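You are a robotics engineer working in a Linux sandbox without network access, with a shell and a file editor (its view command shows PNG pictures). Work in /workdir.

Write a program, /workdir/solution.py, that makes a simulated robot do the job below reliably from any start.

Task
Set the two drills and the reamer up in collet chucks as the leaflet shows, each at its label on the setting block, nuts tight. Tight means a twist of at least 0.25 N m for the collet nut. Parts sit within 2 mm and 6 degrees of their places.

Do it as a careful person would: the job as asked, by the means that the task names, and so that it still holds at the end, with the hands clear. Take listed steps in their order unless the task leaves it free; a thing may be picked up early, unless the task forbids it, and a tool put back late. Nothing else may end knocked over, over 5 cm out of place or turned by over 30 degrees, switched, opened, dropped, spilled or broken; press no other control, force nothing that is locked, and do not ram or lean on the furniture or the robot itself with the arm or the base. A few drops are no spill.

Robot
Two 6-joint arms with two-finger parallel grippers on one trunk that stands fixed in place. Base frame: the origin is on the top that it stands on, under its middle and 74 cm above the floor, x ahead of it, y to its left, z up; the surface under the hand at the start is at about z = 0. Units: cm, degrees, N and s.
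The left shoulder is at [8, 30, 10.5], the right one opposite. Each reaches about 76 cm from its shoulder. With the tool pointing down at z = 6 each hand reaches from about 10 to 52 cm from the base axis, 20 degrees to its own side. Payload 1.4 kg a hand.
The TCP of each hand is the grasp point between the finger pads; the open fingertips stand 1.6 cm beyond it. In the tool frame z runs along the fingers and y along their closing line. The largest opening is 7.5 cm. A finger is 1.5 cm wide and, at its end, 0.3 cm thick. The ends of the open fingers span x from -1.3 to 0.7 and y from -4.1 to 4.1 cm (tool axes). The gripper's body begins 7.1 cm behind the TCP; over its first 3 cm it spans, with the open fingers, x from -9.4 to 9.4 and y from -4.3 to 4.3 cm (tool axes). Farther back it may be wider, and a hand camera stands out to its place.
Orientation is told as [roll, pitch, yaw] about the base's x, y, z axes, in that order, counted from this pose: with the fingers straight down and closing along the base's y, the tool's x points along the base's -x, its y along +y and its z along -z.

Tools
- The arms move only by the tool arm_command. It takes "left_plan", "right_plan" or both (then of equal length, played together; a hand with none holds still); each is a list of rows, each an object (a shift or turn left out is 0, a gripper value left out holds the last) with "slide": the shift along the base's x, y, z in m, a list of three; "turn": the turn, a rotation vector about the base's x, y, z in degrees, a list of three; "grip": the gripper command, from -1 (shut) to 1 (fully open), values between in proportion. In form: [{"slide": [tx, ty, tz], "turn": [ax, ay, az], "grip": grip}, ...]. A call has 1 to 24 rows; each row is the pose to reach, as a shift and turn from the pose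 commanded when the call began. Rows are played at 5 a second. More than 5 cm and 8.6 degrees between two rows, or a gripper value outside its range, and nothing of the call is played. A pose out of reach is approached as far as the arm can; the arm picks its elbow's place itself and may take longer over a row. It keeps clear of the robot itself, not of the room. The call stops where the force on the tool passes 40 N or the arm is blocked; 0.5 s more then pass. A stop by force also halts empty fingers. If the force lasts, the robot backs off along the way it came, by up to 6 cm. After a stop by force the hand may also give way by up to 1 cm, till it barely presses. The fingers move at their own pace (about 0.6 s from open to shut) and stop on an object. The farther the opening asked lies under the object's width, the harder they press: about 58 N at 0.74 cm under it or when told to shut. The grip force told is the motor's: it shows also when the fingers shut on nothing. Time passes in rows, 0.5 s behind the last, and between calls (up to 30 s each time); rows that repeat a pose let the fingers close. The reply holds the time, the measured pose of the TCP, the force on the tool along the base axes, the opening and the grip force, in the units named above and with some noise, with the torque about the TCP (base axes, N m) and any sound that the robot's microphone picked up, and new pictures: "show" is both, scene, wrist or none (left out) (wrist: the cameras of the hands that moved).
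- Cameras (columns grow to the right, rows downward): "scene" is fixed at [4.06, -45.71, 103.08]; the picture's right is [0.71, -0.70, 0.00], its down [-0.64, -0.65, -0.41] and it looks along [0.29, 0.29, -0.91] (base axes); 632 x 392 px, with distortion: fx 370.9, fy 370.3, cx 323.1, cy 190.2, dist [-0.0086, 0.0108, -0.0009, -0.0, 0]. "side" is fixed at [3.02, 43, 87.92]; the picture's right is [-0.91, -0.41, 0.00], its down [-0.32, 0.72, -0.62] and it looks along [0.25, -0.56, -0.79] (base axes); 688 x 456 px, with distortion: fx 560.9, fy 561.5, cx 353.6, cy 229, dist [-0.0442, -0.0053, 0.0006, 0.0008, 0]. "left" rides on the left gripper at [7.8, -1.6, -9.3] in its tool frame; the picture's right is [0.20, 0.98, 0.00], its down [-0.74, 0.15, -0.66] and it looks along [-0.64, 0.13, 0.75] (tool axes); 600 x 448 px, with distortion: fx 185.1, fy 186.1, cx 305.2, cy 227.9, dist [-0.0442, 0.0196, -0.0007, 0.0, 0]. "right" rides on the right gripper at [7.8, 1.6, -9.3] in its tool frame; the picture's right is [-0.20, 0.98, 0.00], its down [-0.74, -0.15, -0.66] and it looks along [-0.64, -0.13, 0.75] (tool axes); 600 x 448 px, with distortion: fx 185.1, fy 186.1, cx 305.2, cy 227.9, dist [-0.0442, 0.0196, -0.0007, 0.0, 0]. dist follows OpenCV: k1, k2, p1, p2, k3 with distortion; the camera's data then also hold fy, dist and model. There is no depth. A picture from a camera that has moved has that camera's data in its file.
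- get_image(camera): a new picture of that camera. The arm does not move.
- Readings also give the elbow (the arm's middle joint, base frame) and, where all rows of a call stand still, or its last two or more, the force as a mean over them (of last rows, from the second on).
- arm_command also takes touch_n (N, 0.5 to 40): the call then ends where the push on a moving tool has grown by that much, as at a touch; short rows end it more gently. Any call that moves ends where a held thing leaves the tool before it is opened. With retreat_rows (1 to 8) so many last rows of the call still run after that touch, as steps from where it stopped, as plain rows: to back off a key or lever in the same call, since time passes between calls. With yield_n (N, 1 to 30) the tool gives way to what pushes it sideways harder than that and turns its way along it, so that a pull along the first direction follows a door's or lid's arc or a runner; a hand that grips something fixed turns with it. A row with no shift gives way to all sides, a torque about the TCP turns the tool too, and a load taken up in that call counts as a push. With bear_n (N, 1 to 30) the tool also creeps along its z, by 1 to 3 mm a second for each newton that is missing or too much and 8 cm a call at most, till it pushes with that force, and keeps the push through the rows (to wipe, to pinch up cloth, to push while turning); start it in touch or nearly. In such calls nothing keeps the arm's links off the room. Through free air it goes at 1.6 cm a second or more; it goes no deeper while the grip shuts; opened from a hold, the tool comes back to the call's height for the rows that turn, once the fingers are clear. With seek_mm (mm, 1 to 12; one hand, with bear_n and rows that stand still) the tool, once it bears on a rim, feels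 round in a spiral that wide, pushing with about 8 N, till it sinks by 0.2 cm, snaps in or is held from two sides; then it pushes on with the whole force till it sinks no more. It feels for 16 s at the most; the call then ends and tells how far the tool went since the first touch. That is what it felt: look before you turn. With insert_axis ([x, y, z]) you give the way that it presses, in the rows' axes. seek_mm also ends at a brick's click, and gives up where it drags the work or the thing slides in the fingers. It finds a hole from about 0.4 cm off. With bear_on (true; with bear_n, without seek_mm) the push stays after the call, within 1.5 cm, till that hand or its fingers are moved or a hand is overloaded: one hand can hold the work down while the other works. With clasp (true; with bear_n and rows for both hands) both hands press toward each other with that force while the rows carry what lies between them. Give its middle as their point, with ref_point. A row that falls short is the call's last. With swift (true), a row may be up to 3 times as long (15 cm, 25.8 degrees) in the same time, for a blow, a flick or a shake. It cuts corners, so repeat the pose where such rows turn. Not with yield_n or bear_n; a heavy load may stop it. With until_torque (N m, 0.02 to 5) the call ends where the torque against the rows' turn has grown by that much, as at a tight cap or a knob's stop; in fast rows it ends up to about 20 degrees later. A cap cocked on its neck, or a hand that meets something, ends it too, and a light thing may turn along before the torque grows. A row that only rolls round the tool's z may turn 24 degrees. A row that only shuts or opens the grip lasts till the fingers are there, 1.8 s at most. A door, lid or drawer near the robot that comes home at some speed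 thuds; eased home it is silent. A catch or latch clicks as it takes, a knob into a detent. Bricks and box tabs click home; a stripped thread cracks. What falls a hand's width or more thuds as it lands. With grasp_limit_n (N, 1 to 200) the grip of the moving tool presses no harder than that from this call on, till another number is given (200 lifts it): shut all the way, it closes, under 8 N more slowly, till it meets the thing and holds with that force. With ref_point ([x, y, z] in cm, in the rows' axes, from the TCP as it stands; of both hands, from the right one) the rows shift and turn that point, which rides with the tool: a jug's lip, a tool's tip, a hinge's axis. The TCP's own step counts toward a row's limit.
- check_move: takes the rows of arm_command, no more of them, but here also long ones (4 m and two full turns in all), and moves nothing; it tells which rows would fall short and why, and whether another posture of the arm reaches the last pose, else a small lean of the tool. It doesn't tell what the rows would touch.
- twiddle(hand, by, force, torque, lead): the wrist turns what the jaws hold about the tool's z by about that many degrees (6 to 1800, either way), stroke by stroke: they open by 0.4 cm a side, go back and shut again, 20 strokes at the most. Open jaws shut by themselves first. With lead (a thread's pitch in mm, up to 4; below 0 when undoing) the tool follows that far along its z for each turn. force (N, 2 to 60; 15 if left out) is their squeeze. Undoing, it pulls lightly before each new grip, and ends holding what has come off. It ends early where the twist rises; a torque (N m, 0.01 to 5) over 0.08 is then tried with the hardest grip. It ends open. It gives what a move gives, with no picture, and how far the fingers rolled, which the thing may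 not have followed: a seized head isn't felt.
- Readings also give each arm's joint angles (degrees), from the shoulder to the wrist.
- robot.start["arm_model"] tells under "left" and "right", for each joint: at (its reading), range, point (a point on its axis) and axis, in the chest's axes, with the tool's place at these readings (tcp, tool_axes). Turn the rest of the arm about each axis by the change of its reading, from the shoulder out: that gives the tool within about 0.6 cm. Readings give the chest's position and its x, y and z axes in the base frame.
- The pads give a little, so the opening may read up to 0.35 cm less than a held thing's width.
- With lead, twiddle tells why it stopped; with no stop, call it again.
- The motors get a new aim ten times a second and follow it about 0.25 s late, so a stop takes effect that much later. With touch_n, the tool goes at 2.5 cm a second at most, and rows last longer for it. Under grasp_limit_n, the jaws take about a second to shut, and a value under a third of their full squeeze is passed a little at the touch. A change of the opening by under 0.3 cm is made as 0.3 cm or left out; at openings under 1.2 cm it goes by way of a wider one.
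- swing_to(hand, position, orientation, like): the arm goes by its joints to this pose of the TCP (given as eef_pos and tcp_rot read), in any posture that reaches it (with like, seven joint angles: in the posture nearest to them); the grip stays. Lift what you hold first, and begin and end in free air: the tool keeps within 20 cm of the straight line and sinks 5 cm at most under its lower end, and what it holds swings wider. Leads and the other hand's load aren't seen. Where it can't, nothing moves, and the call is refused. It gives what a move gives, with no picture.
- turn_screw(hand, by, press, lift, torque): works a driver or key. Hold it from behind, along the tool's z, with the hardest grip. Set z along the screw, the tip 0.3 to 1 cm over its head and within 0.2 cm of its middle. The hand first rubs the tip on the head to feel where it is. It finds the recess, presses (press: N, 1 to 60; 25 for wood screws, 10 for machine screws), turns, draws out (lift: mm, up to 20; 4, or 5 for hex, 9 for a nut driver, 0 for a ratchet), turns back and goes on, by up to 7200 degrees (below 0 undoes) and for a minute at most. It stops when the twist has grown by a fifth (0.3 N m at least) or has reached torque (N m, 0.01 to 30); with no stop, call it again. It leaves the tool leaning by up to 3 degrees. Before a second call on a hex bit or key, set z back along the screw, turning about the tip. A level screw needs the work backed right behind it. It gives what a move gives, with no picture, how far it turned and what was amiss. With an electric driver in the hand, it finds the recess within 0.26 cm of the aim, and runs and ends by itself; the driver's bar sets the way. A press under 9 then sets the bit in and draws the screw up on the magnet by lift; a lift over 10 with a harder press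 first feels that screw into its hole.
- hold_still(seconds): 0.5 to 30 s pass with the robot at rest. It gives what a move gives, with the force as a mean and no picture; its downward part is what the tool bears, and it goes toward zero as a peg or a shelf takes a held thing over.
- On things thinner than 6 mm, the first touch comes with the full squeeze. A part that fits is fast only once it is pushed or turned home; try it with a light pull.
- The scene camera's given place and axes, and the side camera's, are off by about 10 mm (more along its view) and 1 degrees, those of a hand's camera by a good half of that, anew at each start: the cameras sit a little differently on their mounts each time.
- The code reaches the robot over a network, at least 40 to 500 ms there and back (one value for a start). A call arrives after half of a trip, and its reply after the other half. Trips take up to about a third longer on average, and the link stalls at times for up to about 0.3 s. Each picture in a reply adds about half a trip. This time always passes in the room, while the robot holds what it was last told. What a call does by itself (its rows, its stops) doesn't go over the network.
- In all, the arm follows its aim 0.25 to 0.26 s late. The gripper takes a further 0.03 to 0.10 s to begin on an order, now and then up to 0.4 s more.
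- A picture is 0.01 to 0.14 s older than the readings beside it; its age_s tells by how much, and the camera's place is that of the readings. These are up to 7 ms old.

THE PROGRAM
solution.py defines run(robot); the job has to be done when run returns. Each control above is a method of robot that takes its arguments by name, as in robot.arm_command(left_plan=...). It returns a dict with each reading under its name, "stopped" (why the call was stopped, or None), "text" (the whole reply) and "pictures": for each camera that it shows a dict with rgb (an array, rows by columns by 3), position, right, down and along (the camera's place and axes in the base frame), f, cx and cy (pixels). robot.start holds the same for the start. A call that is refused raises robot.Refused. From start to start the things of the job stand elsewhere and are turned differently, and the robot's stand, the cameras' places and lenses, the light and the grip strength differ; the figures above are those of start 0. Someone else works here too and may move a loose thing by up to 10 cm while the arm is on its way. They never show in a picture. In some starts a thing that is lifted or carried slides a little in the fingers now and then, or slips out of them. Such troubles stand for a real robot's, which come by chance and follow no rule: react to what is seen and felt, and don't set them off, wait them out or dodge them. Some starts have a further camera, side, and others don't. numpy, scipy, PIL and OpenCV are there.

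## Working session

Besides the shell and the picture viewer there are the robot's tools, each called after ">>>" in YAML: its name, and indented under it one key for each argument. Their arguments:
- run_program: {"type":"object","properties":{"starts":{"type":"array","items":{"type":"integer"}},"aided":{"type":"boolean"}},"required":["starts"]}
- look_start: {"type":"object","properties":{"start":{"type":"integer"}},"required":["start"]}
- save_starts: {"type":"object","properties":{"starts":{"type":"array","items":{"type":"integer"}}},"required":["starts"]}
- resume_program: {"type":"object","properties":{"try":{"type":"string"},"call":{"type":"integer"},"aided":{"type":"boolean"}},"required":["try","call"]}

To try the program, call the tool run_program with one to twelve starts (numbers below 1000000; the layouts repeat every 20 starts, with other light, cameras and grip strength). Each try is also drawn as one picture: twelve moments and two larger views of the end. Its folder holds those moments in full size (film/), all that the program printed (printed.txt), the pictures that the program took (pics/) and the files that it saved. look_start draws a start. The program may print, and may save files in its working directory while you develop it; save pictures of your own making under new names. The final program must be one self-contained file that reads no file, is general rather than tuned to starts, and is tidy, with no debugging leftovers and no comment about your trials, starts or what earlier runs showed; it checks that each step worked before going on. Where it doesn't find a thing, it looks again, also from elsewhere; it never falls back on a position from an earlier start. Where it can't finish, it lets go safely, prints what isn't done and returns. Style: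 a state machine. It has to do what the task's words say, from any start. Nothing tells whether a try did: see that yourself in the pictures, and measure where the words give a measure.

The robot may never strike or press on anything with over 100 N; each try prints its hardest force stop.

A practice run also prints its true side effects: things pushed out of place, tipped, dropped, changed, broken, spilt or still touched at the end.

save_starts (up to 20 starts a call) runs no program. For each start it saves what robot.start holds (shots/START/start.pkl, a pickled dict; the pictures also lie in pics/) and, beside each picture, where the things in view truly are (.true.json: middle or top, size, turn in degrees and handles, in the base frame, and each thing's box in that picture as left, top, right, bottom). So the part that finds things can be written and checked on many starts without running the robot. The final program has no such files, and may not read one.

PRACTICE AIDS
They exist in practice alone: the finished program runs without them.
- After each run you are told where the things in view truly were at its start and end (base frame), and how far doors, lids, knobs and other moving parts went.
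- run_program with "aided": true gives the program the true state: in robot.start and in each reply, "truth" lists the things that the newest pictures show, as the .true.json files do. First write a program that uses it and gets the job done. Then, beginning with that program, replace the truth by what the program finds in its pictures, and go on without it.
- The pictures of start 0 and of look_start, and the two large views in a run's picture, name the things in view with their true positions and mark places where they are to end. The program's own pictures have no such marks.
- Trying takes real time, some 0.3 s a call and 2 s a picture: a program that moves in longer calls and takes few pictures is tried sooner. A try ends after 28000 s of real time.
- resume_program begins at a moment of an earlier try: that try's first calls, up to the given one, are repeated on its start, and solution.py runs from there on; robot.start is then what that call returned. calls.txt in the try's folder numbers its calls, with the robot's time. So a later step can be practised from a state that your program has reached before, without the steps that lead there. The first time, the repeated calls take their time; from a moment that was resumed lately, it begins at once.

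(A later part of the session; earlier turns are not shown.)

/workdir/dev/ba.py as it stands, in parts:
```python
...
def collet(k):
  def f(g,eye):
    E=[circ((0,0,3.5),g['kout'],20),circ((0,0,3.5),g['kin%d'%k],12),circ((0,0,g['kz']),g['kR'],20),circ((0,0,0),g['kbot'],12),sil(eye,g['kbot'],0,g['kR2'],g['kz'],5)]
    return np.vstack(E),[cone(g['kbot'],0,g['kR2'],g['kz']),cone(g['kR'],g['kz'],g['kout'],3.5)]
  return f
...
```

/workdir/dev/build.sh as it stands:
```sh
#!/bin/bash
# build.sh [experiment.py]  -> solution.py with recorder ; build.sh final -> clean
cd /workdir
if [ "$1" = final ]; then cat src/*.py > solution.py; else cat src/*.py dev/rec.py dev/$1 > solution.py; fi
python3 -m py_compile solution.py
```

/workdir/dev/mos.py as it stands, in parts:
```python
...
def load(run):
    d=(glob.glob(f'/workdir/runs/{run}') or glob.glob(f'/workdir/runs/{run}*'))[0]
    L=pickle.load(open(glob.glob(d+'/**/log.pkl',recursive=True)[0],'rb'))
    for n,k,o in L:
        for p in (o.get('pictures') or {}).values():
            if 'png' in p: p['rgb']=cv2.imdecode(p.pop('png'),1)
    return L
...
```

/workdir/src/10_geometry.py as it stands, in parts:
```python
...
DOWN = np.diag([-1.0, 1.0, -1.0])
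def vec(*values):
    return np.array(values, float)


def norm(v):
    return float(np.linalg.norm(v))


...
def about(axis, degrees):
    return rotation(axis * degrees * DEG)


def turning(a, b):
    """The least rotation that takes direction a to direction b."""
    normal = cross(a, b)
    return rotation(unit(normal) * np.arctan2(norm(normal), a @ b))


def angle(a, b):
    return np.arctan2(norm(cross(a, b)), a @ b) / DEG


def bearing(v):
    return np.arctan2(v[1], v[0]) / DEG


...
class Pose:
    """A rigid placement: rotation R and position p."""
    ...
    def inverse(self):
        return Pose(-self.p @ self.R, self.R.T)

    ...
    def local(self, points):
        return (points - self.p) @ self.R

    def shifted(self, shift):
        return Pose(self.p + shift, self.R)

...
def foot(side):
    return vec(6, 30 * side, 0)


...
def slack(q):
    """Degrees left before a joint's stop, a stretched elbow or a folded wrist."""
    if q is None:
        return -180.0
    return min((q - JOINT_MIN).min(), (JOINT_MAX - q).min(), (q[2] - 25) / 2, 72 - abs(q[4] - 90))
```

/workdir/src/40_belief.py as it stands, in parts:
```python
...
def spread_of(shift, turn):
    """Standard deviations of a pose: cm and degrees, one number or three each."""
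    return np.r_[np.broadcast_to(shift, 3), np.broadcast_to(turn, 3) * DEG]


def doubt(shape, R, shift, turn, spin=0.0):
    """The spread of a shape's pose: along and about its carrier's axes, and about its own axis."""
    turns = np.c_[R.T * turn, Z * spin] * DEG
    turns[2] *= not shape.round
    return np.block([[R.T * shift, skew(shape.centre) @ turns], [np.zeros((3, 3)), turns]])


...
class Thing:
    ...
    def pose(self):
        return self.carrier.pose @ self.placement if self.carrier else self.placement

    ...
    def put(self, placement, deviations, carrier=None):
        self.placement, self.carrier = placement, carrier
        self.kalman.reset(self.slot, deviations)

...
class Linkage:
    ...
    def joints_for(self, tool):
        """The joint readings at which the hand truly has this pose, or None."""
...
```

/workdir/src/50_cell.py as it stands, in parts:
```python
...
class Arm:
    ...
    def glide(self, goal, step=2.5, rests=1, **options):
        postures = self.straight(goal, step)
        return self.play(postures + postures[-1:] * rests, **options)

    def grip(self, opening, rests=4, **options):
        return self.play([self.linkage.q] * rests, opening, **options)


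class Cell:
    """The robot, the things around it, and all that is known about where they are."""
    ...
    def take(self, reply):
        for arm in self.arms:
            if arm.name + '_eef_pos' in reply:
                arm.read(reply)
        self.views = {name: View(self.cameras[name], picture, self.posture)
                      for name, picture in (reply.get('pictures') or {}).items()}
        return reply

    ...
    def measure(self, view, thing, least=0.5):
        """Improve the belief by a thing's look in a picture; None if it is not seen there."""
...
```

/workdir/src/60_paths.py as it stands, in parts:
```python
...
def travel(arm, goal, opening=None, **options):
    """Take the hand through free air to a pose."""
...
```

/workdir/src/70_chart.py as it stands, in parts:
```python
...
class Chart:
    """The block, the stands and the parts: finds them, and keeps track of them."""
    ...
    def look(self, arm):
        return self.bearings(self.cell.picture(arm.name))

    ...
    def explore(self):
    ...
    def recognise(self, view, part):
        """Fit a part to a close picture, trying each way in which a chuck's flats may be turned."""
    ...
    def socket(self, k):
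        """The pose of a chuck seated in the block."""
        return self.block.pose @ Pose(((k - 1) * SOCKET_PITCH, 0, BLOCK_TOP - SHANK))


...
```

View /workdir/v/o.png

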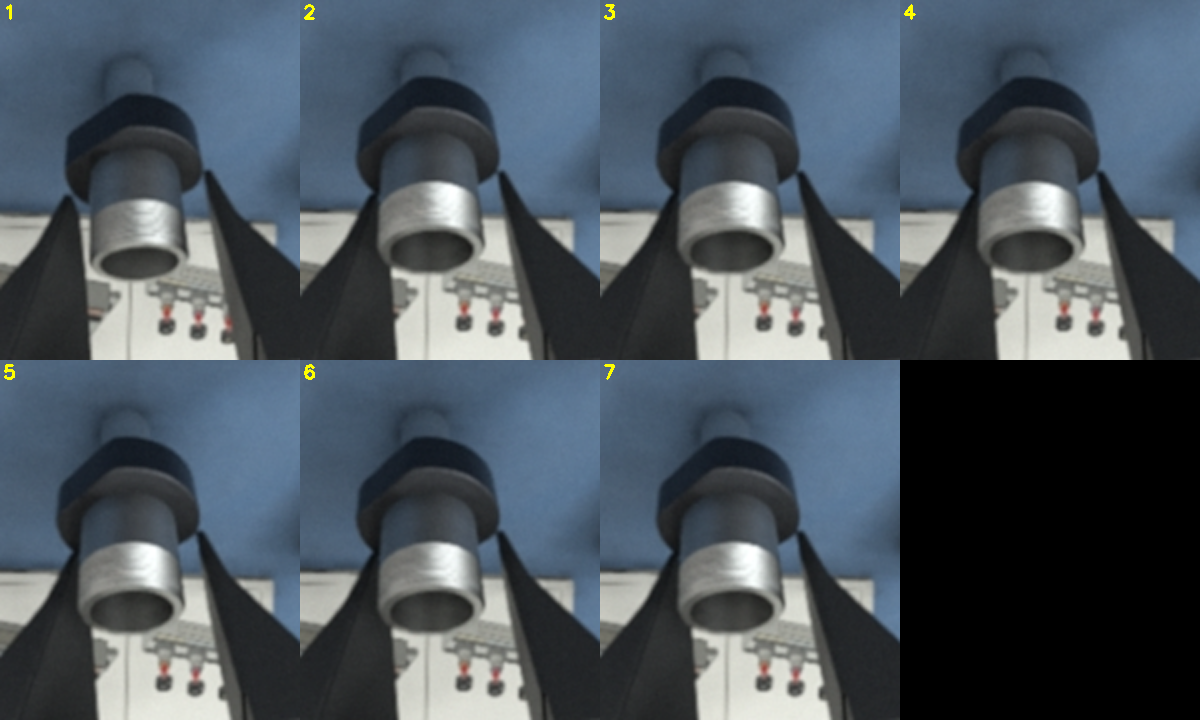

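```bash
cd /workdir; head -3 runs/008_start11/calls.txt; tail -2 runs/008_start11/calls.txt; cat > dev/rec.py <<'E'
import pickle, traceback, os, glob, time
LOG=[]; BASE=[0]
_out=open('notes.txt','w')
np.set_printoptions(precision=2, suppress=True, linewidth=250)
def note(*a):
    print('[%d]'%(len(LOG)-1+BASE[0]),*[round(float(x),2) if isinstance(x,(float,np.floating)) else x for x in a],file=_out,flush=True)
class Rec:
    def __init__(self, robot):
        self._r = robot; LOG.append(('start', {}, robot.start)); self.start = robot.start; self.Refused = robot.Refused
    def __getattr__(self, name):
        f = getattr(self._r, name)
        def call(**kw):
            out = f(**kw); LOG.append((name, kw, out)); return out
        return call
def _consts():
    c={n:v for n,v in globals().items() if isinstance(v,Shape) and n.isupper()}
    for n in ('COLLETS','TOOLS'): c.update({n+str(i):v for i,v in enumerate(globals()[n])})
    c.update({n:v for n,v in globals().items() if isinstance(v,type) and v.__module__==Pose.__module__})
    return c
def checkpoint(obj):
    ids={id(v):n for n,v in _consts().items()}
    class P(pickle.Pickler):
        def persistent_id(s,o):
            if isinstance(o,Rec): return 'robot'
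            if isinstance(o,View): return 'view'
            return ids.get(id(o))
    with open('ck_%d.pkl'%(len(LOG)-1+BASE[0]),'wb') as f: P(f).dump(obj)
def restore(r,run,call):
    c=_consts(); c['robot']=r; c['view']=None; BASE[0]=call
    class U(pickle.Unpickler):
        def persistent_load(s,n): return c[n]
    return U(open(glob.glob('/workdir/runs/%s*/ck_%d.pkl'%(run,call))[0],'rb')).load()
def save_log():
    for n,k,o in LOG:
        for p in (o.get('pictures') or {}).values():
            if 'rgb' in p: p['png']=cv2.imencode('.png',p.pop('rgb'),[cv2.IMWRITE_PNG_COMPRESSION,1])[1]
    pickle.dump([('skip',{},{})]*BASE[0]+LOG, open('log.pkl', 'wb'))
def st(arm,tag=''):
    o=[o for n,k,o in LOG if 'time' in o and 'right_width' in o][-1]; note(tag,'p',arm.pose.p,'w',arm.width,'gf',o.get(arm.name+'_grip_force'),'F',arm.force,'T',arm.torque,o.get('stopped') or '')
def truth(name,near):
    T=[t for n,k,o in LOG if o.get('truth') for t in [o['truth']]]
    ts=[t for t in T[-1] if t['name']==name] if T else []
    if ts: t=min(ts,key=lambda t:norm(near-t['centre'])); return t['centre'],t['yaw'],t['tilt']
def desc(part):
    return part.name,part.centre,'yaw %.1f tilt %.1f'%(bearing(part.pose.R[:,0]),angle(part.pose.axis,Z)),truth('collet '+part.name if part.name in('chuck','nut') else part.name,part.centre)
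def run(robot):
    r = Rec(robot)
    try: main(r)
    except Exception: traceback.print_exc(); traceback.print_exc(file=_out)
    finally: save_log(); _out.close()
E
cat > dev/x.py <<'E'
def grasp_pose(az,pitch,h):
    return Pose((0,0,h),about(Z,az)@about(Y,-pitch)@DOWN)
def pick(ch,arm,part,pitch,h,width,az=None,least=None):
    cell=ch.cell
    az=bearing(part.centre-foot(arm.side)) if az is None else az
    G=lambda:Pose(part.pose.p,turning(Z,part.pose.axis))@grasp_pose(az,pitch,h)
    back=lambda d:G().shifted(-G().axis*d)
    travel(arm,back(5),min(7.5,width+2.4),show='wrist')
    f=ch.recognise(ch.look(arm),part); note('pre',f and f.support,*desc(part))
    arm.glide(back(2.5),show='wrist'); f=ch.recognise(ch.look(arm),part); note('pre2',f and f.support,*desc(part),'err',arm.pose.p-back(2.5).p)
    arm.glide(G(),1.0,show='wrist'); f=ch.recognise(ch.look(arm),part); note('at',f and f.support,*desc(part),'err',G().local(arm.pose.p)); st(arm)
    arm.grip(0,show='wrist'); st(arm,'closed')
    rel=arm.pose.inverse@part.pose
    c=rel@vec(0,0,h); rel=rel.shifted(-c[1]*Y)
    part.put(rel,doubt(part.shape,rel.R,(.2,.1,.2),(1.5,3,3)),arm.linkage); arm.held=part
    inhand(ch,arm,'closed')
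def inhand(ch,arm,tag=''):
    part=arm.held; f=ch.cell.measure(ch.look(arm),part,.35)
    note('inhand',tag,f and round(f.support,2),part.placement.p,part.placement.axis,*desc(part))
E
cat dev/x.py > dev/e6.py; cat >> dev/e6.py <<'E'
def main(r):
    cell=Cell(r); ch=Chart(cell); ch.explore(); checkpoint(ch)
    arm=cell.right
    part=min(ch.chucks,key=lambda c:norm(c.centre-foot(-1)))
    pick(ch,arm,part,20,7.95,3.2)
    arm.glide(arm.pose.shifted(Z*7),rests=3,show='wrist'); st(arm,'lifted'); inhand(ch,arm)
    k=1
    goals=[ch.socket(k)@Pose(R=about(Z,a)) for a in(0,180)]
    i=int(np.argmax([slack(arm.linkage.joints_for(g.shifted(Z*4.6)@part.placement.inverse)) for g in goals]))
    H=lambda dz:(ch.socket(k)@Pose((0,0,dz),about(Z,180*i)))@part.placement.inverse
    travel(arm,H(6.5),show='wrist'); inhand(ch,arm); st(arm)
    for _ in range(2):
        arm.glide(H(4.4),1.0,rests=2,show='wrist'); inhand(ch,arm); st(arm); note('tip err',ch.socket(k).local(part.pose.p))
    checkpoint(ch)
    for dz in(3.6,2.2,1.2,.5,0,-.3):
        arm.glide(H(dz),.3,rests=3,show='wrist'); st(arm,dz); inhand(ch,arm); note('tip',ch.socket(k).local(part.pose.p))
    arm.grip(5.5); st(arm,'open')
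    part.put(ch.socket(k),spread_of(.1,(1,1,3))); arm.held=None
    arm.glide(arm.pose.shifted(-arm.pose.axis*4),show='wrist'); f=cell.measure(ch.look(arm),part,.3); note(f and f.support,*desc(part),ch.socket(k).p)
    checkpoint(ch)
E
dev/build.sh e6.py
```

```text
1 3.2 s arm_command
2 6.0 s arm_command
3 8.7 s arm_command
18 55.6 s arm_command
19 57.0 s arm_command
```

>>> run_program:
  starts: [11]
  aided: true

```text
start 11: the program ran to its end; ended at 51 s after 15 calls; force stops 0; side effects: none; picture: runs/009_start11/film.png
truly, at the start (base frame, cm): collet chuck middle [42.5, 20.5, 5.1], turned -86.0 degrees; large collet middle [20.2, -52.2, 1.8], turned -2.0 degrees; spot drill middle [42.2, -47.9, 5.7], turned -75.0 degrees; collet chuck middle [26.0, 5.5, 4.5], turned 25.0 degrees; small collet middle [21.3, -56.6, 1.8], turned -89.0 degrees; twist drill middle [38.9, -36.0, 5.7], turned -75.0 degrees; collet chuck middle [41.8, -11.4, 4.5], turned 145.0 degrees; medium collet middle [18.0, -41.4, 1.8], turned 116.0 degrees; reamer middle [40.5, -41.9, 5.7], turned -75.0 degrees; collet nut middle [29.9, 14.4, 1.3], turned 66.0 degrees; collet nut middle [12.6, 2.1, 1.3], turned 8.0 degrees; collet nut middle [21.3, -12.0, 1.3], turned 91.0 degrees; drill stand middle [37.7, -42.7, 1.7], turned -75.0 degrees; chuck stand middle [43.1, 12.8, 2.3], turned -86.0 degrees; safety goggles middle [64.0, 35.0, 3.7], turned -70.0 degrees; leaflet middle [63.2, -17.5, 13.3], turned -84.0 degrees
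truly, at the end (base frame, cm): collet chuck middle [42.5, 20.5, 5.1], turned -86.0 degrees; large collet middle [20.2, -52.2, 1.8], turned -2.0 degrees; spot drill middle [42.2, -47.9, 5.7], turned -75.0 degrees; collet chuck middle [26.0, 5.5, 4.5], turned 25.0 degrees; small collet middle [21.3, -56.6, 1.8], turned -89.0 degrees; twist drill middle [38.9, -36.0, 5.7], turned -75.0 degrees; collet chuck middle [40.1, -2.1, 2.5], turned -90.0 degrees; medium collet middle [18.0, -41.4, 1.8], turned 116.0 degrees; reamer middle [40.5, -41.9, 5.7], turned -75.0 degrees; collet nut middle [29.9, 14.4, 1.3], turned 66.0 degrees; collet nut middle [12.6, 2.1, 1.3], turned 8.0 degrees; collet nut middle [21.3, -12.0, 1.3], turned 91.0 degrees; leaflet middle [63.2, -17.5, 13.3], turned -84.0 degrees; chuck stand middle [43.1, 12.8, 2.3], turned -86.0 degrees; drill stand middle [37.7, -42.7, 1.7], turned -75.0 degrees
Traceback (most recent call last):
  File "solution.py", line 1411, in run
    try: main(r)
         ~~~~^^^
  File "solution.py", line 1443, in main
    travel(arm,H(6.5),show='wrist'); inhand(ch,arm); st(arm)
    ~~~~~~^^^^^^^^^^^^^^^^^^^^^^^^^
  File "solution.py", line 1240, in travel
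    raise Setback(f'the {arm.name} arm was stopped on its way: {reply["stopped"]}')
<run_path>.Setback: the right arm was stopped on its way: stopped in row 6 (right hand): the held thing left the tool; the commanded pose is now the measured one
```

```bash
cd /workdir; cat runs/009_start11/notes.txt; ls runs/009_start11
```

```text
[10] pre 0.59 chuck [ 41.45 -11.52   4.48] yaw 143.8 tilt 0.3 ([41.8, -11.4, 4.5], 145.0, 0)
[11] pre2 0.59 chuck [ 41.48 -11.43   4.46] yaw 144.2 tilt 0.3 ([41.8, -11.4, 4.5], 145.0, 0) err [0.08 0.   0.1 ]
[12] at 0.64 chuck [ 41.58 -11.39   4.42] yaw 144.3 tilt 0.3 ([41.8, -11.4, 4.5], 145.0, 0) err [-0.06  0.07  0.07]
[12]  p [ 41.61 -11.3    7.83] w 5.61 gf 0.0 F [1.2 0.7 0.5] T [ 0.    0.03 -0.01] 
[13] closed p [ 41.56 -11.31   7.73] w 3.17 gf 55.1 F [-1.63 -0.46 -0.01] T [-0.02 -0.04 -0.02] 
[13] inhand closed 0.63 [ 2.73 -0.1   7.33] [-0.35  0.   -0.94] chuck [ 41.63 -11.36   4.36] yaw 144.5 tilt 0.5 ([41.8, -11.4, 4.5], 145.0, 0)
[14] lifted p [ 41.32 -11.49  14.43] w 3.17 gf 55.1 F [-1.32 -0.5  -4.99] T [0.01 0.01 0.02] 
[14] inhand  0.59 [ 2.73 -0.1   7.33] [-0.35  0.   -0.94] chuck [ 41.24 -11.64  11.05] yaw 144.6 tilt 1.6 ([41.4, -11.6, 11.1], 145.0, 1)
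Traceback (most recent call last):
  File "solution.py", line 1411, in run
    try: main(r)
         ~~~~^^^
  File "solution.py", line 1443, in main
    travel(arm,H(6.5),show='wrist'); inhand(ch,arm); st(arm)
    ~~~~~~^^^^^^^^^^^^^^^^^^^^^^^^^
  File "solution.py", line 1240, in travel
    raise Setback(f'the {arm.name} arm was stopped on its way: {reply["stopped"]}')
<run_path>.Setback: the right arm was stopped on its way: stopped in row 6 (right hand): the held thing left the tool; the commanded pose is now the measured one
calls.txt
ck_9.pkl
film
film.png
log.pkl
notes.txt
pics
printed.txt
solution.py
```

```bash
cd /workdir; python3 - <<'E'
import sys; sys.path.insert(0,'dev')
from mos import load
import numpy as np
L=load('009_start11')
n,k,o=L[15]
for r in k['right_plan']: print(np.round(np.array(r['slide'])*100,1),np.round(r['turn'],1),r.get('grip'))
print('\n'.join(l for l in o['text'].split('\n') if not l.startswith(('left','chest'))))
E
python3 dev/mos.py 009_start11 3 0.7 13 14 15
```

```text
[-0.3 -0.1  2.3] [ 1.6 -3.1  0. ] None
[-0.7 -0.4  4.6] [ 3.2 -6.2 -0. ] None
[-1.9 -1.   4.2] [ 3.  -4.5 -6.2] None
[-3.1 -1.6  3.8] [  2.9  -2.9 -12.3] None
[-4.3 -2.3  3.4] [  2.6  -1.7 -18.5] None
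[-5.4 -2.9  3. ] [  2.4  -0.7 -24.7] None
[-6.5 -3.6  2.6] [  2.1   0.1 -30.9] None
[-7.5 -4.2  2.1] [  1.8   0.5 -37. ] None
[-8.5 -4.9  1.7] [  1.5   0.7 -43.1] None
[-9.5 -5.6  1.2] [  1.3   0.6 -49.1] None
[-10.1  -6.2   0.8] [  1.1   0.4 -53.3] None
[-10.4  -6.4   0.7] [  1.1   0.3 -55.1] None
[-10.4  -6.4   0.7] [  1.1   0.3 -55.1] None
time: 50.4
right_eef_pos: [36.76, -13.78, 18.06]
right_tcp_rot: [5.2, -23.5, -0.1]
right_contact_force: [0.7, 0.6, -0.9]
right_wrist_torque: [0.03, -0.09, 0.07]
right_width: 0.0
right_grip_force: 38.3
right_joint angles: [27.6, 4.7, 0.0, 87.7, 64.3, 96.1, 25.4]
right_elbow: [9.7, -28.09, 36.8]
right joints allow a turn about the tool's z of: [90.0, -150.0]
heard: thud
stopped in row 6 (right hand): the held thing left the tool; the commanded pose is now the measured one
```

View /workdir/v/o.png

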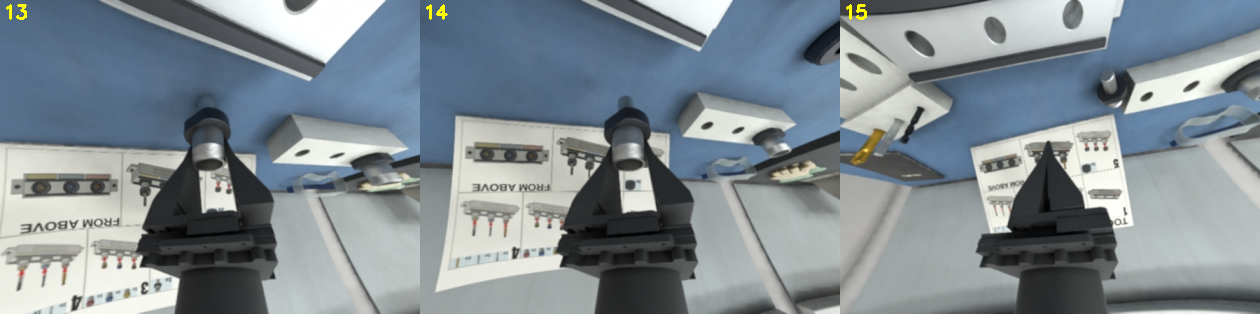

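>>> run_program:
  starts: [1,4,31]
  aided: true

```text
start 1: the program ran to its end; ended at 62 s after 16 calls; force stops 0; side effects: none; picture: runs/010_start1/film.png
truly, at the start (base frame, cm): collet chuck middle [44.8, 30.8, 4.5], turned 89.0 degrees; large collet middle [26.6, -44.7, 1.8], turned 48.0 degrees; spot drill middle [46.5, -48.7, 5.7], turned -71.0 degrees; collet chuck middle [49.9, 14.1, 4.5], turned -115.0 degrees; small collet middle [18.5, -56.4, 1.8], turned -85.0 degrees; twist drill middle [42.5, -37.0, 5.7], turned -71.0 degrees; collet chuck middle [39.0, 4.2, 5.1], turned -90.0 degrees; medium collet middle [24.5, -35.9, 1.8], turned -168.0 degrees; reamer middle [44.5, -42.8, 5.7], turned -71.0 degrees; collet nut middle [20.3, 21.2, 1.3], turned -146.0 degrees; collet nut middle [26.6, 13.7, 1.3], turned -179.0 degrees; collet nut middle [22.8, 6.1, 1.3], turned -73.0 degrees; drill stand middle [41.6, -43.8, 1.7], turned -71.0 degrees; chuck stand middle [39.0, 12.0, 2.3], turned -90.0 degrees; safety goggles middle [64.0, 35.0, 3.7], turned -70.0 degrees; notebook middle [61.0, -68.0, 0.7], turned -102.0 degrees
truly, at the end (base frame, cm): collet chuck middle [44.8, 30.8, 4.5], turned 89.0 degrees; large collet middle [26.6, -44.7, 1.8], turned 48.0 degrees; spot drill middle [46.5, -48.7, 5.7], turned -71.0 degrees; collet chuck middle [49.9, 14.1, 4.5], turned -115.0 degrees; small collet middle [18.5, -56.4, 1.8], turned -85.0 degrees; twist drill middle [42.5, -37.0, 5.7], turned -71.0 degrees; collet chuck middle [40.1, -13.0, 2.1], turned 166.0 degrees; medium collet middle [24.5, -35.9, 1.8], turned -168.0 degrees; reamer middle [44.5, -42.8, 5.7], turned -71.0 degrees; collet nut middle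 [20.3, 21.2, 1.3], turned -146.0 degrees; collet nut middle [26.6, 13.7, 1.3], turned -179.0 degrees; collet nut middle [22.8, 6.1, 1.3], turned -73.0 degrees; chuck stand middle [39.0, 12.0, 2.3], turned -90.0 degrees; leaflet middle [63.5, -16.8, 13.3], turned -86.0 degrees; drill stand middle [41.6, -43.8, 1.7], turned -71.0 degrees
Traceback (most recent call last):
  File "solution.py", line 1411, in run
    try: main(r)
         ~~~~^^^
  File "solution.py", line 1443, in main
    travel(arm,H(6.5),show='wrist'); inhand(ch,arm); st(arm)
    ~~~~~~^^^^^^^^^^^^^^^^^^^^^^^^^
  File "solution.py", line 1240, in travel
    raise Setback(f'the {arm.name} arm was stopped on its way: {reply["stopped"]}')
<run_path>.Setback: the right arm was stopped on its way: stopped in row 6 (right hand): the held thing left the tool; the commanded pose is now the measured one

start 4: the program ran to its end; ended at 77 s after 26 calls; force stops 0; side effects: none; picture: runs/010_start4/film.png
truly, at the start (base frame, cm): collet chuck middle [44.9, 24.7, 4.5], turned 87.0 degrees; large collet middle [11.7, -47.6, 1.8], turned 165.0 degrees; spot drill middle [37.0, -53.2, 5.7], turned -90.0 degrees; collet chuck middle [40.3, 6.4, 5.1], turned -95.0 degrees; small collet middle [29.2, -60.4, 1.8], turned -87.0 degrees; twist drill middle [37.0, -40.8, 5.7], turned -90.0 degrees; collet chuck middle [39.6, -1.3, 5.1], turned -95.0 degrees; medium collet middle [24.4, -38.2, 1.8], turned 105.0 degrees; reamer middle [37.0, -47.0, 5.7], turned -90.0 degrees; collet nut middle [31.2, 17.3, 1.3], turned -118.0 degrees; collet nut middle [22.5, 18.0, 1.3], turned 98.0 degrees; collet nut middle [26.5, 4.0, 1.3], turned 129.0 degrees; drill stand middle [34.0, -47.0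, 1.7], turned -90.0 degrees; safety goggles middle [64.0, 35.0, 3.7], turned -70.0 degrees; chuck stand middle [40.3, 6.4, 2.3], turned -95.0 degrees; leaflet middle [60.6, -25.7, 13.3], turned -89.0 degrees
truly, at the end (base frame, cm): collet chuck middle [44.9, 24.7, 4.5], turned 87.0 degrees; large collet middle [11.7, -47.6, 1.8], turned 165.0 degrees; spot drill middle [37.0, -53.2, 5.7], turned -90.0 degrees; collet chuck middle [40.3, 6.4, 5.1], turned -95.0 degrees; small collet middle [29.2, -60.4, 1.8], turned -87.0 degrees; twist drill middle [37.0, -40.8, 5.7], turned -90.0 degrees; collet chuck middle [31.0, -18.0, 5.3], turned -89.0 degrees; medium collet middle [24.4, -38.2, 1.8], turned 105.0 degrees; reamer middle [37.0, -47.0, 5.7], turned -90.0 degrees; collet nut middle [31.2, 17.3, 1.3], turned -118.0 degrees; collet nut middle [22.5, 18.0, 1.3], turned 98.0 degrees; collet nut middle [26.5, 4.0, 1.3], turned 129.0 degrees; chuck stand middle [40.3, 6.4, 2.3], turned -95.0 degrees; drill stand middle [34.0, -47.0, 1.7], turned -90.0 degrees; leaflet middle [60.6, -25.7, 13.3], turned -89.0 degrees

start 31: the program ran to its end; ended at 69 s after 25 calls; force stops 0; side effects: none; picture: runs/010_start31/film.png
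truly, at the start (base frame, cm): collet chuck middle [42.5, 20.5, 5.1], turned -86.0 degrees; large collet middle [20.2, -52.2, 1.8], turned -2.0 degrees; spot drill middle [42.2, -47.9, 5.7], turned -75.0 degrees; collet chuck middle [26.0, 5.5, 4.5], turned 25.0 degrees; small collet middle [21.3, -56.6, 1.8], turned -89.0 degrees; twist drill middle [38.9, -36.0, 5.7], turned -75.0 degrees; collet chuck middle [41.8, -11.4, 4.5], turned 145.0 degrees; medium collet middle [18.0, -41.4, 1.8], turned 116.0 degrees; reamer middle [40.5, -41.9, 5.7], turned -75.0 degrees; collet nut middle [29.9, 14.4, 1.3], turned 66.0 degrees; collet nut middle [12.6, 2.1, 1.3], turned 8.0 degrees; collet nut middle [21.3, -12.0, 1.3], turned 91.0 degrees; drill stand middle [37.7, -42.7, 1.7], turned -75.0 degrees; chuck stand middle [43.1, 12.8, 2.3], turned -86.0 degrees; safety goggles middle [64.0, 35.0, 3.7], turned -70.0 degrees; leaflet middle [63.2, -17.5, 13.3], turned -84.0 degrees
truly, at the end (base frame, cm): collet chuck middle [42.5, 20.5, 5.1], turned -86.0 degrees; large collet middle [20.2, -52.2, 1.8], turned -2.0 degrees; spot drill middle [42.2, -47.9, 5.7], turned -75.0 degrees; collet chuck middle [26.0, 5.5, 4.5], turned 25.0 degrees; small collet middle [21.3, -56.6, 1.8], turned -89.0 degrees; twist drill middle [38.9, -36.0, 5.7], turned -75.0 degrees; collet chuck middle [31.0, -18.0, 5.3], turned 90.0 degrees; medium collet middle [18.0, -41.4, 1.8], turned 116.0 degrees; reamer middle [40.5, -41.9, 5.7], turned -75.0 degrees; collet nut middle [29.9, 14.4, 1.3], turned 66.0 degrees; collet nut middle [12.6, 2.1, 1.3], turned 8.0 degrees; collet nut middle [21.3, -12.0, 1.3], turned 91.0 degrees; drill stand middle [37.7, -42.7, 1.7], turned -75.0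 degrees; leaflet middle [63.2, -17.5, 13.3], turned -84.0 degrees; chuck stand middle [43.1, 12.8, 2.3], turned -86.0 degrees
```

```bash
cd /workdir; for d in runs/010_*; do echo $d; cut -c1-190 $d/notes.txt | grep -v '^  ' ; done
```

```text
runs/010_start1
[11] pre 0.77 chuck [39.76  4.03  5.11] yaw 89.2 tilt 0.2 ([39.0, 4.2, 5.1], -90.0, 0)
[12] pre2 0.8 chuck [39.78  3.96  5.11] yaw 89.5 tilt 0.1 ([39.0, 4.2, 5.1], -90.0, 0) err [-0.03 -0.01 -0.12]
[13] at 0.78 chuck [39.79  3.93  5.12] yaw 89.6 tilt 0.1 ([39.0, 4.2, 5.1], -90.0, 0) err [-0.14  0.02 -0.  ]
[13]  p [39.87  4.03  8.62] w 5.55 gf 0.1 F [ 0.5 -1.7  0.5] T [-0.02  0.    0.02] 
[14] closed p [39.92  4.04  8.58] w 3.15 gf 56.9 F [-0.44  0.09  0.04] T [-0.07  0.01  0.03] 
[14] inhand closed 0.82 [ 2.91 -0.06  7.39] [-0.35 -0.   -0.94] chuck [39.82  3.91  5.13] yaw 89.7 tilt 0.3 ([39.0, 4.2, 5.1], -90.0, 0)
[15] lifted p [39.86  3.78 15.28] w 3.15 gf 56.8 F [-1.5  -1.37 -4.53] T [ 0.01 -0.03  0.02] 
[15] inhand  0.81 [ 2.9  -0.06  7.39] [-0.35 -0.   -0.94] chuck [39.6   3.63 11.8 ] yaw 89.7 tilt 1.4 ([38.8, 3.9, 11.8], -90.0, 1)
Traceback (most recent call last):
<run_path>.Setback: the right arm was stopped on its way: stopped in row 6 (right hand): the held thing left the tool; the commanded pose is now the measured one
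runs/010_start31
[10] pre 0.67 chuck [ 41.48 -11.5    4.5 ] yaw 145.0 tilt 0.1 ([41.8, -11.4, 4.5], 145.0, 0)
[11] pre2 0.69 chuck [ 41.53 -11.44   4.52] yaw 145.1 tilt 0.2 ([41.8, -11.4, 4.5], 145.0, 0) err [0.01 0.02 0.09]
[12] at 0.69 chuck [ 41.5  -11.43   4.53] yaw 145.1 tilt 0.2 ([41.8, -11.4, 4.5], 145.0, 0) err [0.02 0.02 0.04]
[12]  p [ 41.5  -11.42   7.93] w 5.59 gf 0.1 F [ 0.2 -0.5  0.4] T [-0.01  0.05 -0.01] 
[13] closed p [ 41.5  -11.38   7.87] w 3.17 gf 54.9 F [-0.25 -0.4   0.12] T [-0.01  0.    0.02] 
[13] inhand closed 0.71 [ 2.68 -0.05  7.36] [-0.35 -0.   -0.94] chuck [ 41.49 -11.45   4.54] yaw 145.2 tilt 0.5 ([41.8, -11.4, 4.5], 145.0, 0)
[14] lifted p [ 41.08 -11.53  14.39] w 3.17 gf 54.9 F [-0.83 -0.41 -5.15] T [ 0.02 -0.02  0.  ] 
[14] inhand  0.72 [ 2.69 -0.05  7.36] [-0.35 -0.   -0.94] chuck [ 41.01 -11.7   11.  ] yaw 145.1 tilt 1.6 ([41.3, -11.7, 10.9], 145.0, 1)
[15] inhand  0.64 [ 2.7  -0.05  7.35] [-0.35 -0.   -0.94] chuck [ 30.84 -17.69  11.96] yaw 90.2 tilt 0.3 ([31.0, -17.6, 12.0], 90.0, 0)
[15]  p [ 30.84 -17.59  15.29] w 3.17 gf 55.4 F [ 1.4  0.5 -3.5] T [ 0.    0.   -0.01] 
[16] inhand  0.66 [ 2.7  -0.05  7.35] [-0.35 -0.   -0.94] chuck [ 30.6  -17.94   9.8 ] yaw 90.1 tilt 0.2 ([30.8, -17.8, 9.8], 90.0, 0)
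[16]  p [ 30.6  -17.84  13.13] w 3.17 gf 55.2 F [ 1.05  0.52 -3.84] T [ 0.03 -0.01  0.  ] 
[16] tip err [-0.11 -0.06  4.48]
[17] inhand  0.65 [ 2.71 -0.05  7.35] [-0.35 -0.   -0.94] chuck [ 30.67 -18.13   9.67] yaw 90.1 tilt 0.2 ([30.9, -18.0, 9.7], 90.0, 1)
[17]  p [ 30.66 -18.03  13.  ] w 3.17 gf 54.9 F [ 0.87  1.1  -3.86] T [ 0.   -0.01 -0.03] 
[17] tip err [0.07 0.02 4.35]
[18] 3.6 p [ 30.7  -18.03  12.34] w 3.17 gf 54.9 F [ 0.6   0.37 -3.72] T [-0.01  0.02 -0.02] 
[18] inhand  0.63 [ 2.71 -0.05  7.35] [-0.35 -0.   -0.94] chuck [ 30.73 -18.16   8.99] yaw 90.1 tilt 0.2 ([30.9, -18.0, 9.0], 90.0, 0)
[18] tip [0.08 0.07 3.67]
[19] 2.2 p [ 30.69 -18.1   10.93] w 3.17 gf 55.5 F [ 1.07  0.77 -3.93] T [-0.01  0.01  0.01] 
[19] inhand  0.64 [ 2.71 -0.06  7.35] [-0.35 -0.   -0.94] chuck [ 30.74 -18.18   7.57] yaw 90.5 tilt 0.3 ([31.0, -18.1, 7.6], 90.0, 1)
[19] tip [0.09 0.1  2.25]
[20] 1.2 p [ 30.69 -18.    10.03] w 3.17 gf 54.9 F [ 0.21 -0.14 -3.83] T [0.02 0.01 0.02] 
[20] inhand  0.69 [ 2.71 -0.06  7.34] [-0.35 -0.   -0.94] chuck [ 30.72 -18.09   6.7 ] yaw 90.1 tilt 0.2 ([30.9, -18.0, 6.7], 90.0, 1)
[20] tip [0.02 0.09 1.38]
[21] 0.5 p [ 30.68 -17.95   9.05] w 3.17 gf 55.7 F [ 0.75 -0.9  -3.61] T [-0.01  0.   -0.01] 
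[21] inhand  0.73 [ 2.71 -0.06  7.34] [-0.35 -0.   -0.94] chuck [ 30.73 -18.08   5.72] yaw 90.2 tilt 0.6 ([31.0, -18.0, 5.7], 90.0, 1)
[21] tip [0.05 0.11 0.4 ]
[22] 0 p [ 30.72 -18.05   8.68] w 3.17 gf 54.9 F [ 0.27 -0.09 -2.77] T [0.01 0.   0.  ] 
[22] inhand  0.7 [ 2.71 -0.06  7.34] [-0.35 -0.   -0.94] chuck [ 30.72 -18.09   5.34] yaw 90.3 tilt 0.5 ([31.0, -18.0, 5.3], 90.0, 1)
[22] tip [0.02 0.12 0.02]
[23] -0.3 p [ 30.66 -17.95   8.58] w 3.17 gf 55.0 F [-0.61 -1.56  4.47] T [0.05 0.16 0.02] 
[23] inhand  0.7 [ 2.71 -0.06  7.34] [-0.35 -0.   -0.94] chuck [ 30.74 -18.08   5.31] yaw 90.2 tilt 0.4 ([31.0, -18.0, 5.3], 90.0, 0)
[23] tip [ 0.03  0.14 -0.01]
[24] open p [ 30.66 -18.02   8.53] w 5.47 gf 0.1 F [0.61 0.08 0.71] T [-0.04  0.03  0.02] 
[25] 0.68 chuck [ 30.66 -18.06   5.3 ] yaw -90.5 tilt 0.1 ([31.0, -18.0, 5.3], 90.0, 0) [ 30.57 -18.06   0.81]
runs/010_start4
[11] pre 0.58 chuck [39.37 -1.    5.06] yaw -95.7 tilt 0.3 ([39.6, -1.3, 5.1], -95.0, 0)
[12] pre2 0.53 chuck [39.45 -1.03  5.05] yaw -96.0 tilt 0.1 ([39.6, -1.3, 5.1], -95.0, 0) err [-0.15 -0.02  0.13]
[13] at 0.5 chuck [39.45 -1.02  5.06] yaw -96.1 tilt 0.2 ([39.6, -1.3, 5.1], -95.0, 0) err [0.01 0.01 0.03]
[13]  p [39.45 -1.01  8.48] w 5.6 gf 0.0 F [0.  1.  1.5] T [-0.01  0.01 -0.01] 
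[14] closed p [39.46 -1.01  8.44] w 3.16 gf 52.1 F [-1.65 -0.4   0.43] T [-0.03 -0.09  0.  ] 
[14] inhand closed 0.58 [ 2.77 -0.1   7.35] [-0.37 -0.   -0.93] chuck [39.48 -1.07  5.06] yaw -95.6 tilt 1.9 ([39.7, -1.3, 5.1], -95.0, 0)
[15] lifted p [39.31 -1.15 15.22] w 3.16 gf 51.9 F [-1.79 -1.56 -5.24] T [ 0.06 -0.02  0.  ] 
[15] inhand  0.57 [ 2.77 -0.11  7.36] [-0.37 -0.   -0.93] chuck [39.32 -1.23 11.75] yaw -95.7 tilt 2.7 ([39.5, -1.5, 11.8], -95.0, 1)
[16] inhand  0.56 [ 2.77 -0.11  7.37] [-0.37  0.   -0.93] chuck [ 30.28 -18.13  11.83] yaw -90.4 tilt 0.7 ([30.4, -18.4, 11.9], -90.0, 1)
[16]  p [ 30.14 -18.13  15.2 ] w 3.16 gf 52.1 F [ 0.8 -0.3 -2.8] T [0.02 0.01 0.03] 
[17] inhand  0.53 [ 2.76 -0.11  7.37] [-0.37  0.   -0.93] chuck [ 30.9  -17.88   9.74] yaw -90.1 tilt 0.2 ([31.0, -18.1, 9.8], -89.0, 2)
[17]  p [ 30.71 -17.91  13.11] w 3.16 gf 51.7 F [ 0.27  0.28 -3.84] T [0.03 0.01 0.  ] 
[17] tip err [0.04 0.27 4.41]
[18] inhand  0.55 [ 2.76 -0.11  7.38] [-0.37  0.   -0.93] chuck [ 30.71 -17.88   9.62] yaw -90.2 tilt 0.1 ([30.9, -18.1, 9.7], -89.0, 2)
[18]  p [ 30.52 -17.91  13.  ] w 3.16 gf 51.4 F [ 1.18  0.29 -3.65] T [-0.02 -0.01  0.  ] 
[18] tip err [0.05 0.07 4.29]
[19] 3.6 p [ 30.54 -17.76  12.43] w 3.16 gf 52.2 F [ 0.58 -0.56 -3.04] T [-0.02  0.03  0.01] 
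[19] inhand  0.5 [ 2.76 -0.12  7.38] [-0.37  0.   -0.93] chuck [ 30.72 -17.75   9.05] yaw -90.2 tilt 0.1 ([30.9, -18.0, 9.1], -89.0, 2)
[19] tip [-0.08  0.08  3.71]
[20] 2.2 p [ 30.6  -17.85  10.91] w 3.16 gf 52.5 F [ 1.56  0.71 -3.8 ] T [-0.02 -0.04 -0.02] 
[20] inhand  0.54 [ 2.76 -0.12  7.38] [-0.37  0.   -0.93] chuck [ 30.73 -17.81   7.53] yaw -89.9 tilt 0.1 ([30.9, -18.1, 7.6], -89.0, 2)
[20] tip [-0.02  0.1   2.2 ]
[21] 1.2 p [ 30.52 -17.84  10.04] w 3.16 gf 52.1 F [ 1.16  0.76 -3.63] T [ 0.02 -0.05 -0.03] 
[21] inhand  0.54 [ 2.76 -0.12  7.38] [-0.37  0.   -0.93] chuck [ 30.74 -17.8    6.67] yaw -89.8 tilt 0.4 ([30.9, -18.1, 6.7], -89.0, 2)
[21] tip [-0.03  0.14  1.33]
[22] 0.5 p [ 30.56 -17.74   9.14] w 3.16 gf 51.9 F [ 0.04 -0.27 -4.61] T [ 0.04 -0.05  0.01] 
[22] inhand  0.49 [ 2.77 -0.12  7.38] [-0.37  0.   -0.93] chuck [ 30.79 -17.76   5.75] yaw -90.0 tilt 0.6 ([30.9, -18.0, 5.8], -89.0, 1)
[22] tip [-0.08  0.2   0.41]
[23] 0 p [ 30.61 -17.76   8.87] w 3.16 gf 51.9 F [ 1.7   0.18 -3.03] T [ 0.01 -0.01 -0.02] 
[23] inhand  0.52 [ 2.77 -0.12  7.38] [-0.37  0.   -0.93] chuck [ 30.85 -17.75   5.52] yaw -90.1 tilt 0.8 ([31.0, -18.0, 5.6], -89.0, 1)
[23] tip [-0.09  0.27  0.18]
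[24] -0.3 p [ 30.69 -17.81   8.6 ] w 3.16 gf 52.1 F [1.93 0.65 3.79] T [-0.09  0.14  0.01] 
[24] inhand  0.45 [ 2.77 -0.12  7.38] [-0.37  0.   -0.93] chuck [ 30.88 -17.73   5.24] yaw -90.2 tilt 0.5 ([31.0, -18.0, 5.3], -89.0, 0)
[24] tip [-0.1   0.29 -0.1 ]
[25] open p [ 30.52 -17.78   8.6 ] w 5.46 gf 0.1 F [0.04 0.12 0.48] T [-0.03 -0.07 -0.04] 
[26] 0.51 chuck [ 30.68 -17.8    5.29] yaw -91.0 tilt 0.4 ([31.0, -18.0, 5.3], -89.0, 0) [ 30.55 -17.79   0.84]
```

```bash
cd /workdir; cat >> dev/x.py <<'E'
def carry(ch,arm,target,above,steps,opening,back=4):
    part=arm.held
    az=bearing(target().p-foot(arm.side))
    def H(dz):
        T=Pose(target().p+Z*dz); g=part.placement.inverse
        h=T@g; return T@Pose(R=about(Z,az-bearing(-h.R[:,0])))@g
    travel(arm,H(above+1.5),show='wrist'); inhand(ch,arm); st(arm)
    for _ in range(2):
        arm.glide(H(above),1.0,rests=2,show='wrist'); inhand(ch,arm); note('tip err',part.pose.p-target().p)
    checkpoint(ch)
    for dz in steps:
        arm.glide(H(dz),.3,rests=3,show='wrist'); st(arm,dz); inhand(ch,arm); note('tip',part.pose.p-target().p)
    arm.grip(opening,show='wrist'); st(arm,'open')
    part.put(Pose(target().p),doubt(part.shape,np.eye(3),(.1,.1,.5),1)); arm.held=None
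    arm.glide(arm.pose.shifted(-arm.pose.axis*back),show='wrist'); f=ch.cell.measure(ch.look(arm),part,.3); note(f and f.support,*desc(part),part.pose.p)
    checkpoint(ch)
E
cat dev/x.py > dev/e7.py; cat >> dev/e7.py <<'E'
def main(r):
    ch=restore(r,'010_start31',25); cell=ch.cell; cell.robot=r; cell.take(r.start); arm=cell.right
    chuck=min(ch.chucks,key=lambda c:norm(c.centre-ch.socket(1).p))
    part=ch.collets[1]
    pick(ch,arm,part,10,3.9,2.5)
    arm.glide(arm.pose.shifted(Z*5),rests=3,show='wrist'); st(arm,'lifted'); inhand(ch,arm)
    carry(ch,arm,lambda:chuck.pose@Pose(Z*6.1),3.4,(2,.9),4.5)
    part=ch.tools[1]; collet=ch.collets[1]
    pick(ch,arm,part,20,6.4,.8)
    arm.glide(arm.pose.shifted(Z*5),rests=3,show='wrist'); st(arm,'lifted'); inhand(ch,arm)
    carry(ch,arm,lambda:collet.pose@Pose(Z*.5),3.5,(2.7,2,1,0,-.5),3.5)
E
dev/build.sh e7.py
```

```text
(no output)
```

>>> resume_program:
  try: "010_start31"
  call: 25
  aided: true

```text
start 31: the program ran to its end; ended at 120 s after 27 calls; force stops 0; side effects: none; picture: runs/011_start31/film.png
truly, at the start (base frame, cm): collet chuck middle [42.5, 20.5, 5.1], turned -86.0 degrees; large collet middle [20.2, -52.2, 1.8], turned -2.0 degrees; spot drill middle [42.2, -47.9, 5.7], turned -75.0 degrees; collet chuck middle [26.0, 5.5, 4.5], turned 25.0 degrees; small collet middle [21.3, -56.6, 1.8], turned -89.0 degrees; twist drill middle [38.9, -36.0, 5.7], turned -75.0 degrees; collet chuck middle [41.8, -11.4, 4.5], turned 145.0 degrees; medium collet middle [18.0, -41.4, 1.8], turned 116.0 degrees; reamer middle [40.5, -41.9, 5.7], turned -75.0 degrees; collet nut middle [29.9, 14.4, 1.3], turned 66.0 degrees; collet nut middle [12.6, 2.1, 1.3], turned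 8.0 degrees; collet nut middle [21.3, -12.0, 1.3], turned 91.0 degrees; drill stand middle [37.7, -42.7, 1.7], turned -75.0 degrees; chuck stand middle [43.1, 12.8, 2.3], turned -86.0 degrees; safety goggles middle [64.0, 35.0, 3.7], turned -70.0 degrees; leaflet middle [63.2, -17.5, 13.3], turned -84.0 degrees
truly, at the end (base frame, cm): collet chuck middle [42.5, 20.5, 5.1], turned -86.0 degrees; large collet middle [20.2, -52.2, 1.8], turned -2.0 degrees; spot drill middle [42.2, -47.9, 5.7], turned -75.0 degrees; collet chuck middle [26.0, 5.5, 4.5], turned 25.0 degrees; small collet middle [31.0, -18.0, 9.2], turned 0.0 degrees; twist drill middle [31.0, -18.0, 11.7], turned -39.0 degrees; collet chuck middle [31.0, -18.0, 5.3], turned 90.0 degrees; medium collet middle [18.0, -41.4, 1.8], turned 116.0 degrees; reamer middle [40.5, -41.9, 5.7], turned -75.0 degrees; collet nut middle [29.9, 14.4, 1.3], turned 66.0 degrees; collet nut middle [12.6, 2.1, 1.3], turned 8.0 degrees; collet nut middle [21.3, -12.0, 1.3], turned 91.0 degrees; drill stand middle [37.7, -42.7, 1.7], turned -75.0 degrees; leaflet middle [63.2, -17.5, 13.3], turned -84.0 degrees; chuck stand middle [43.1, 12.8, 2.3], turned -86.0 degrees
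```

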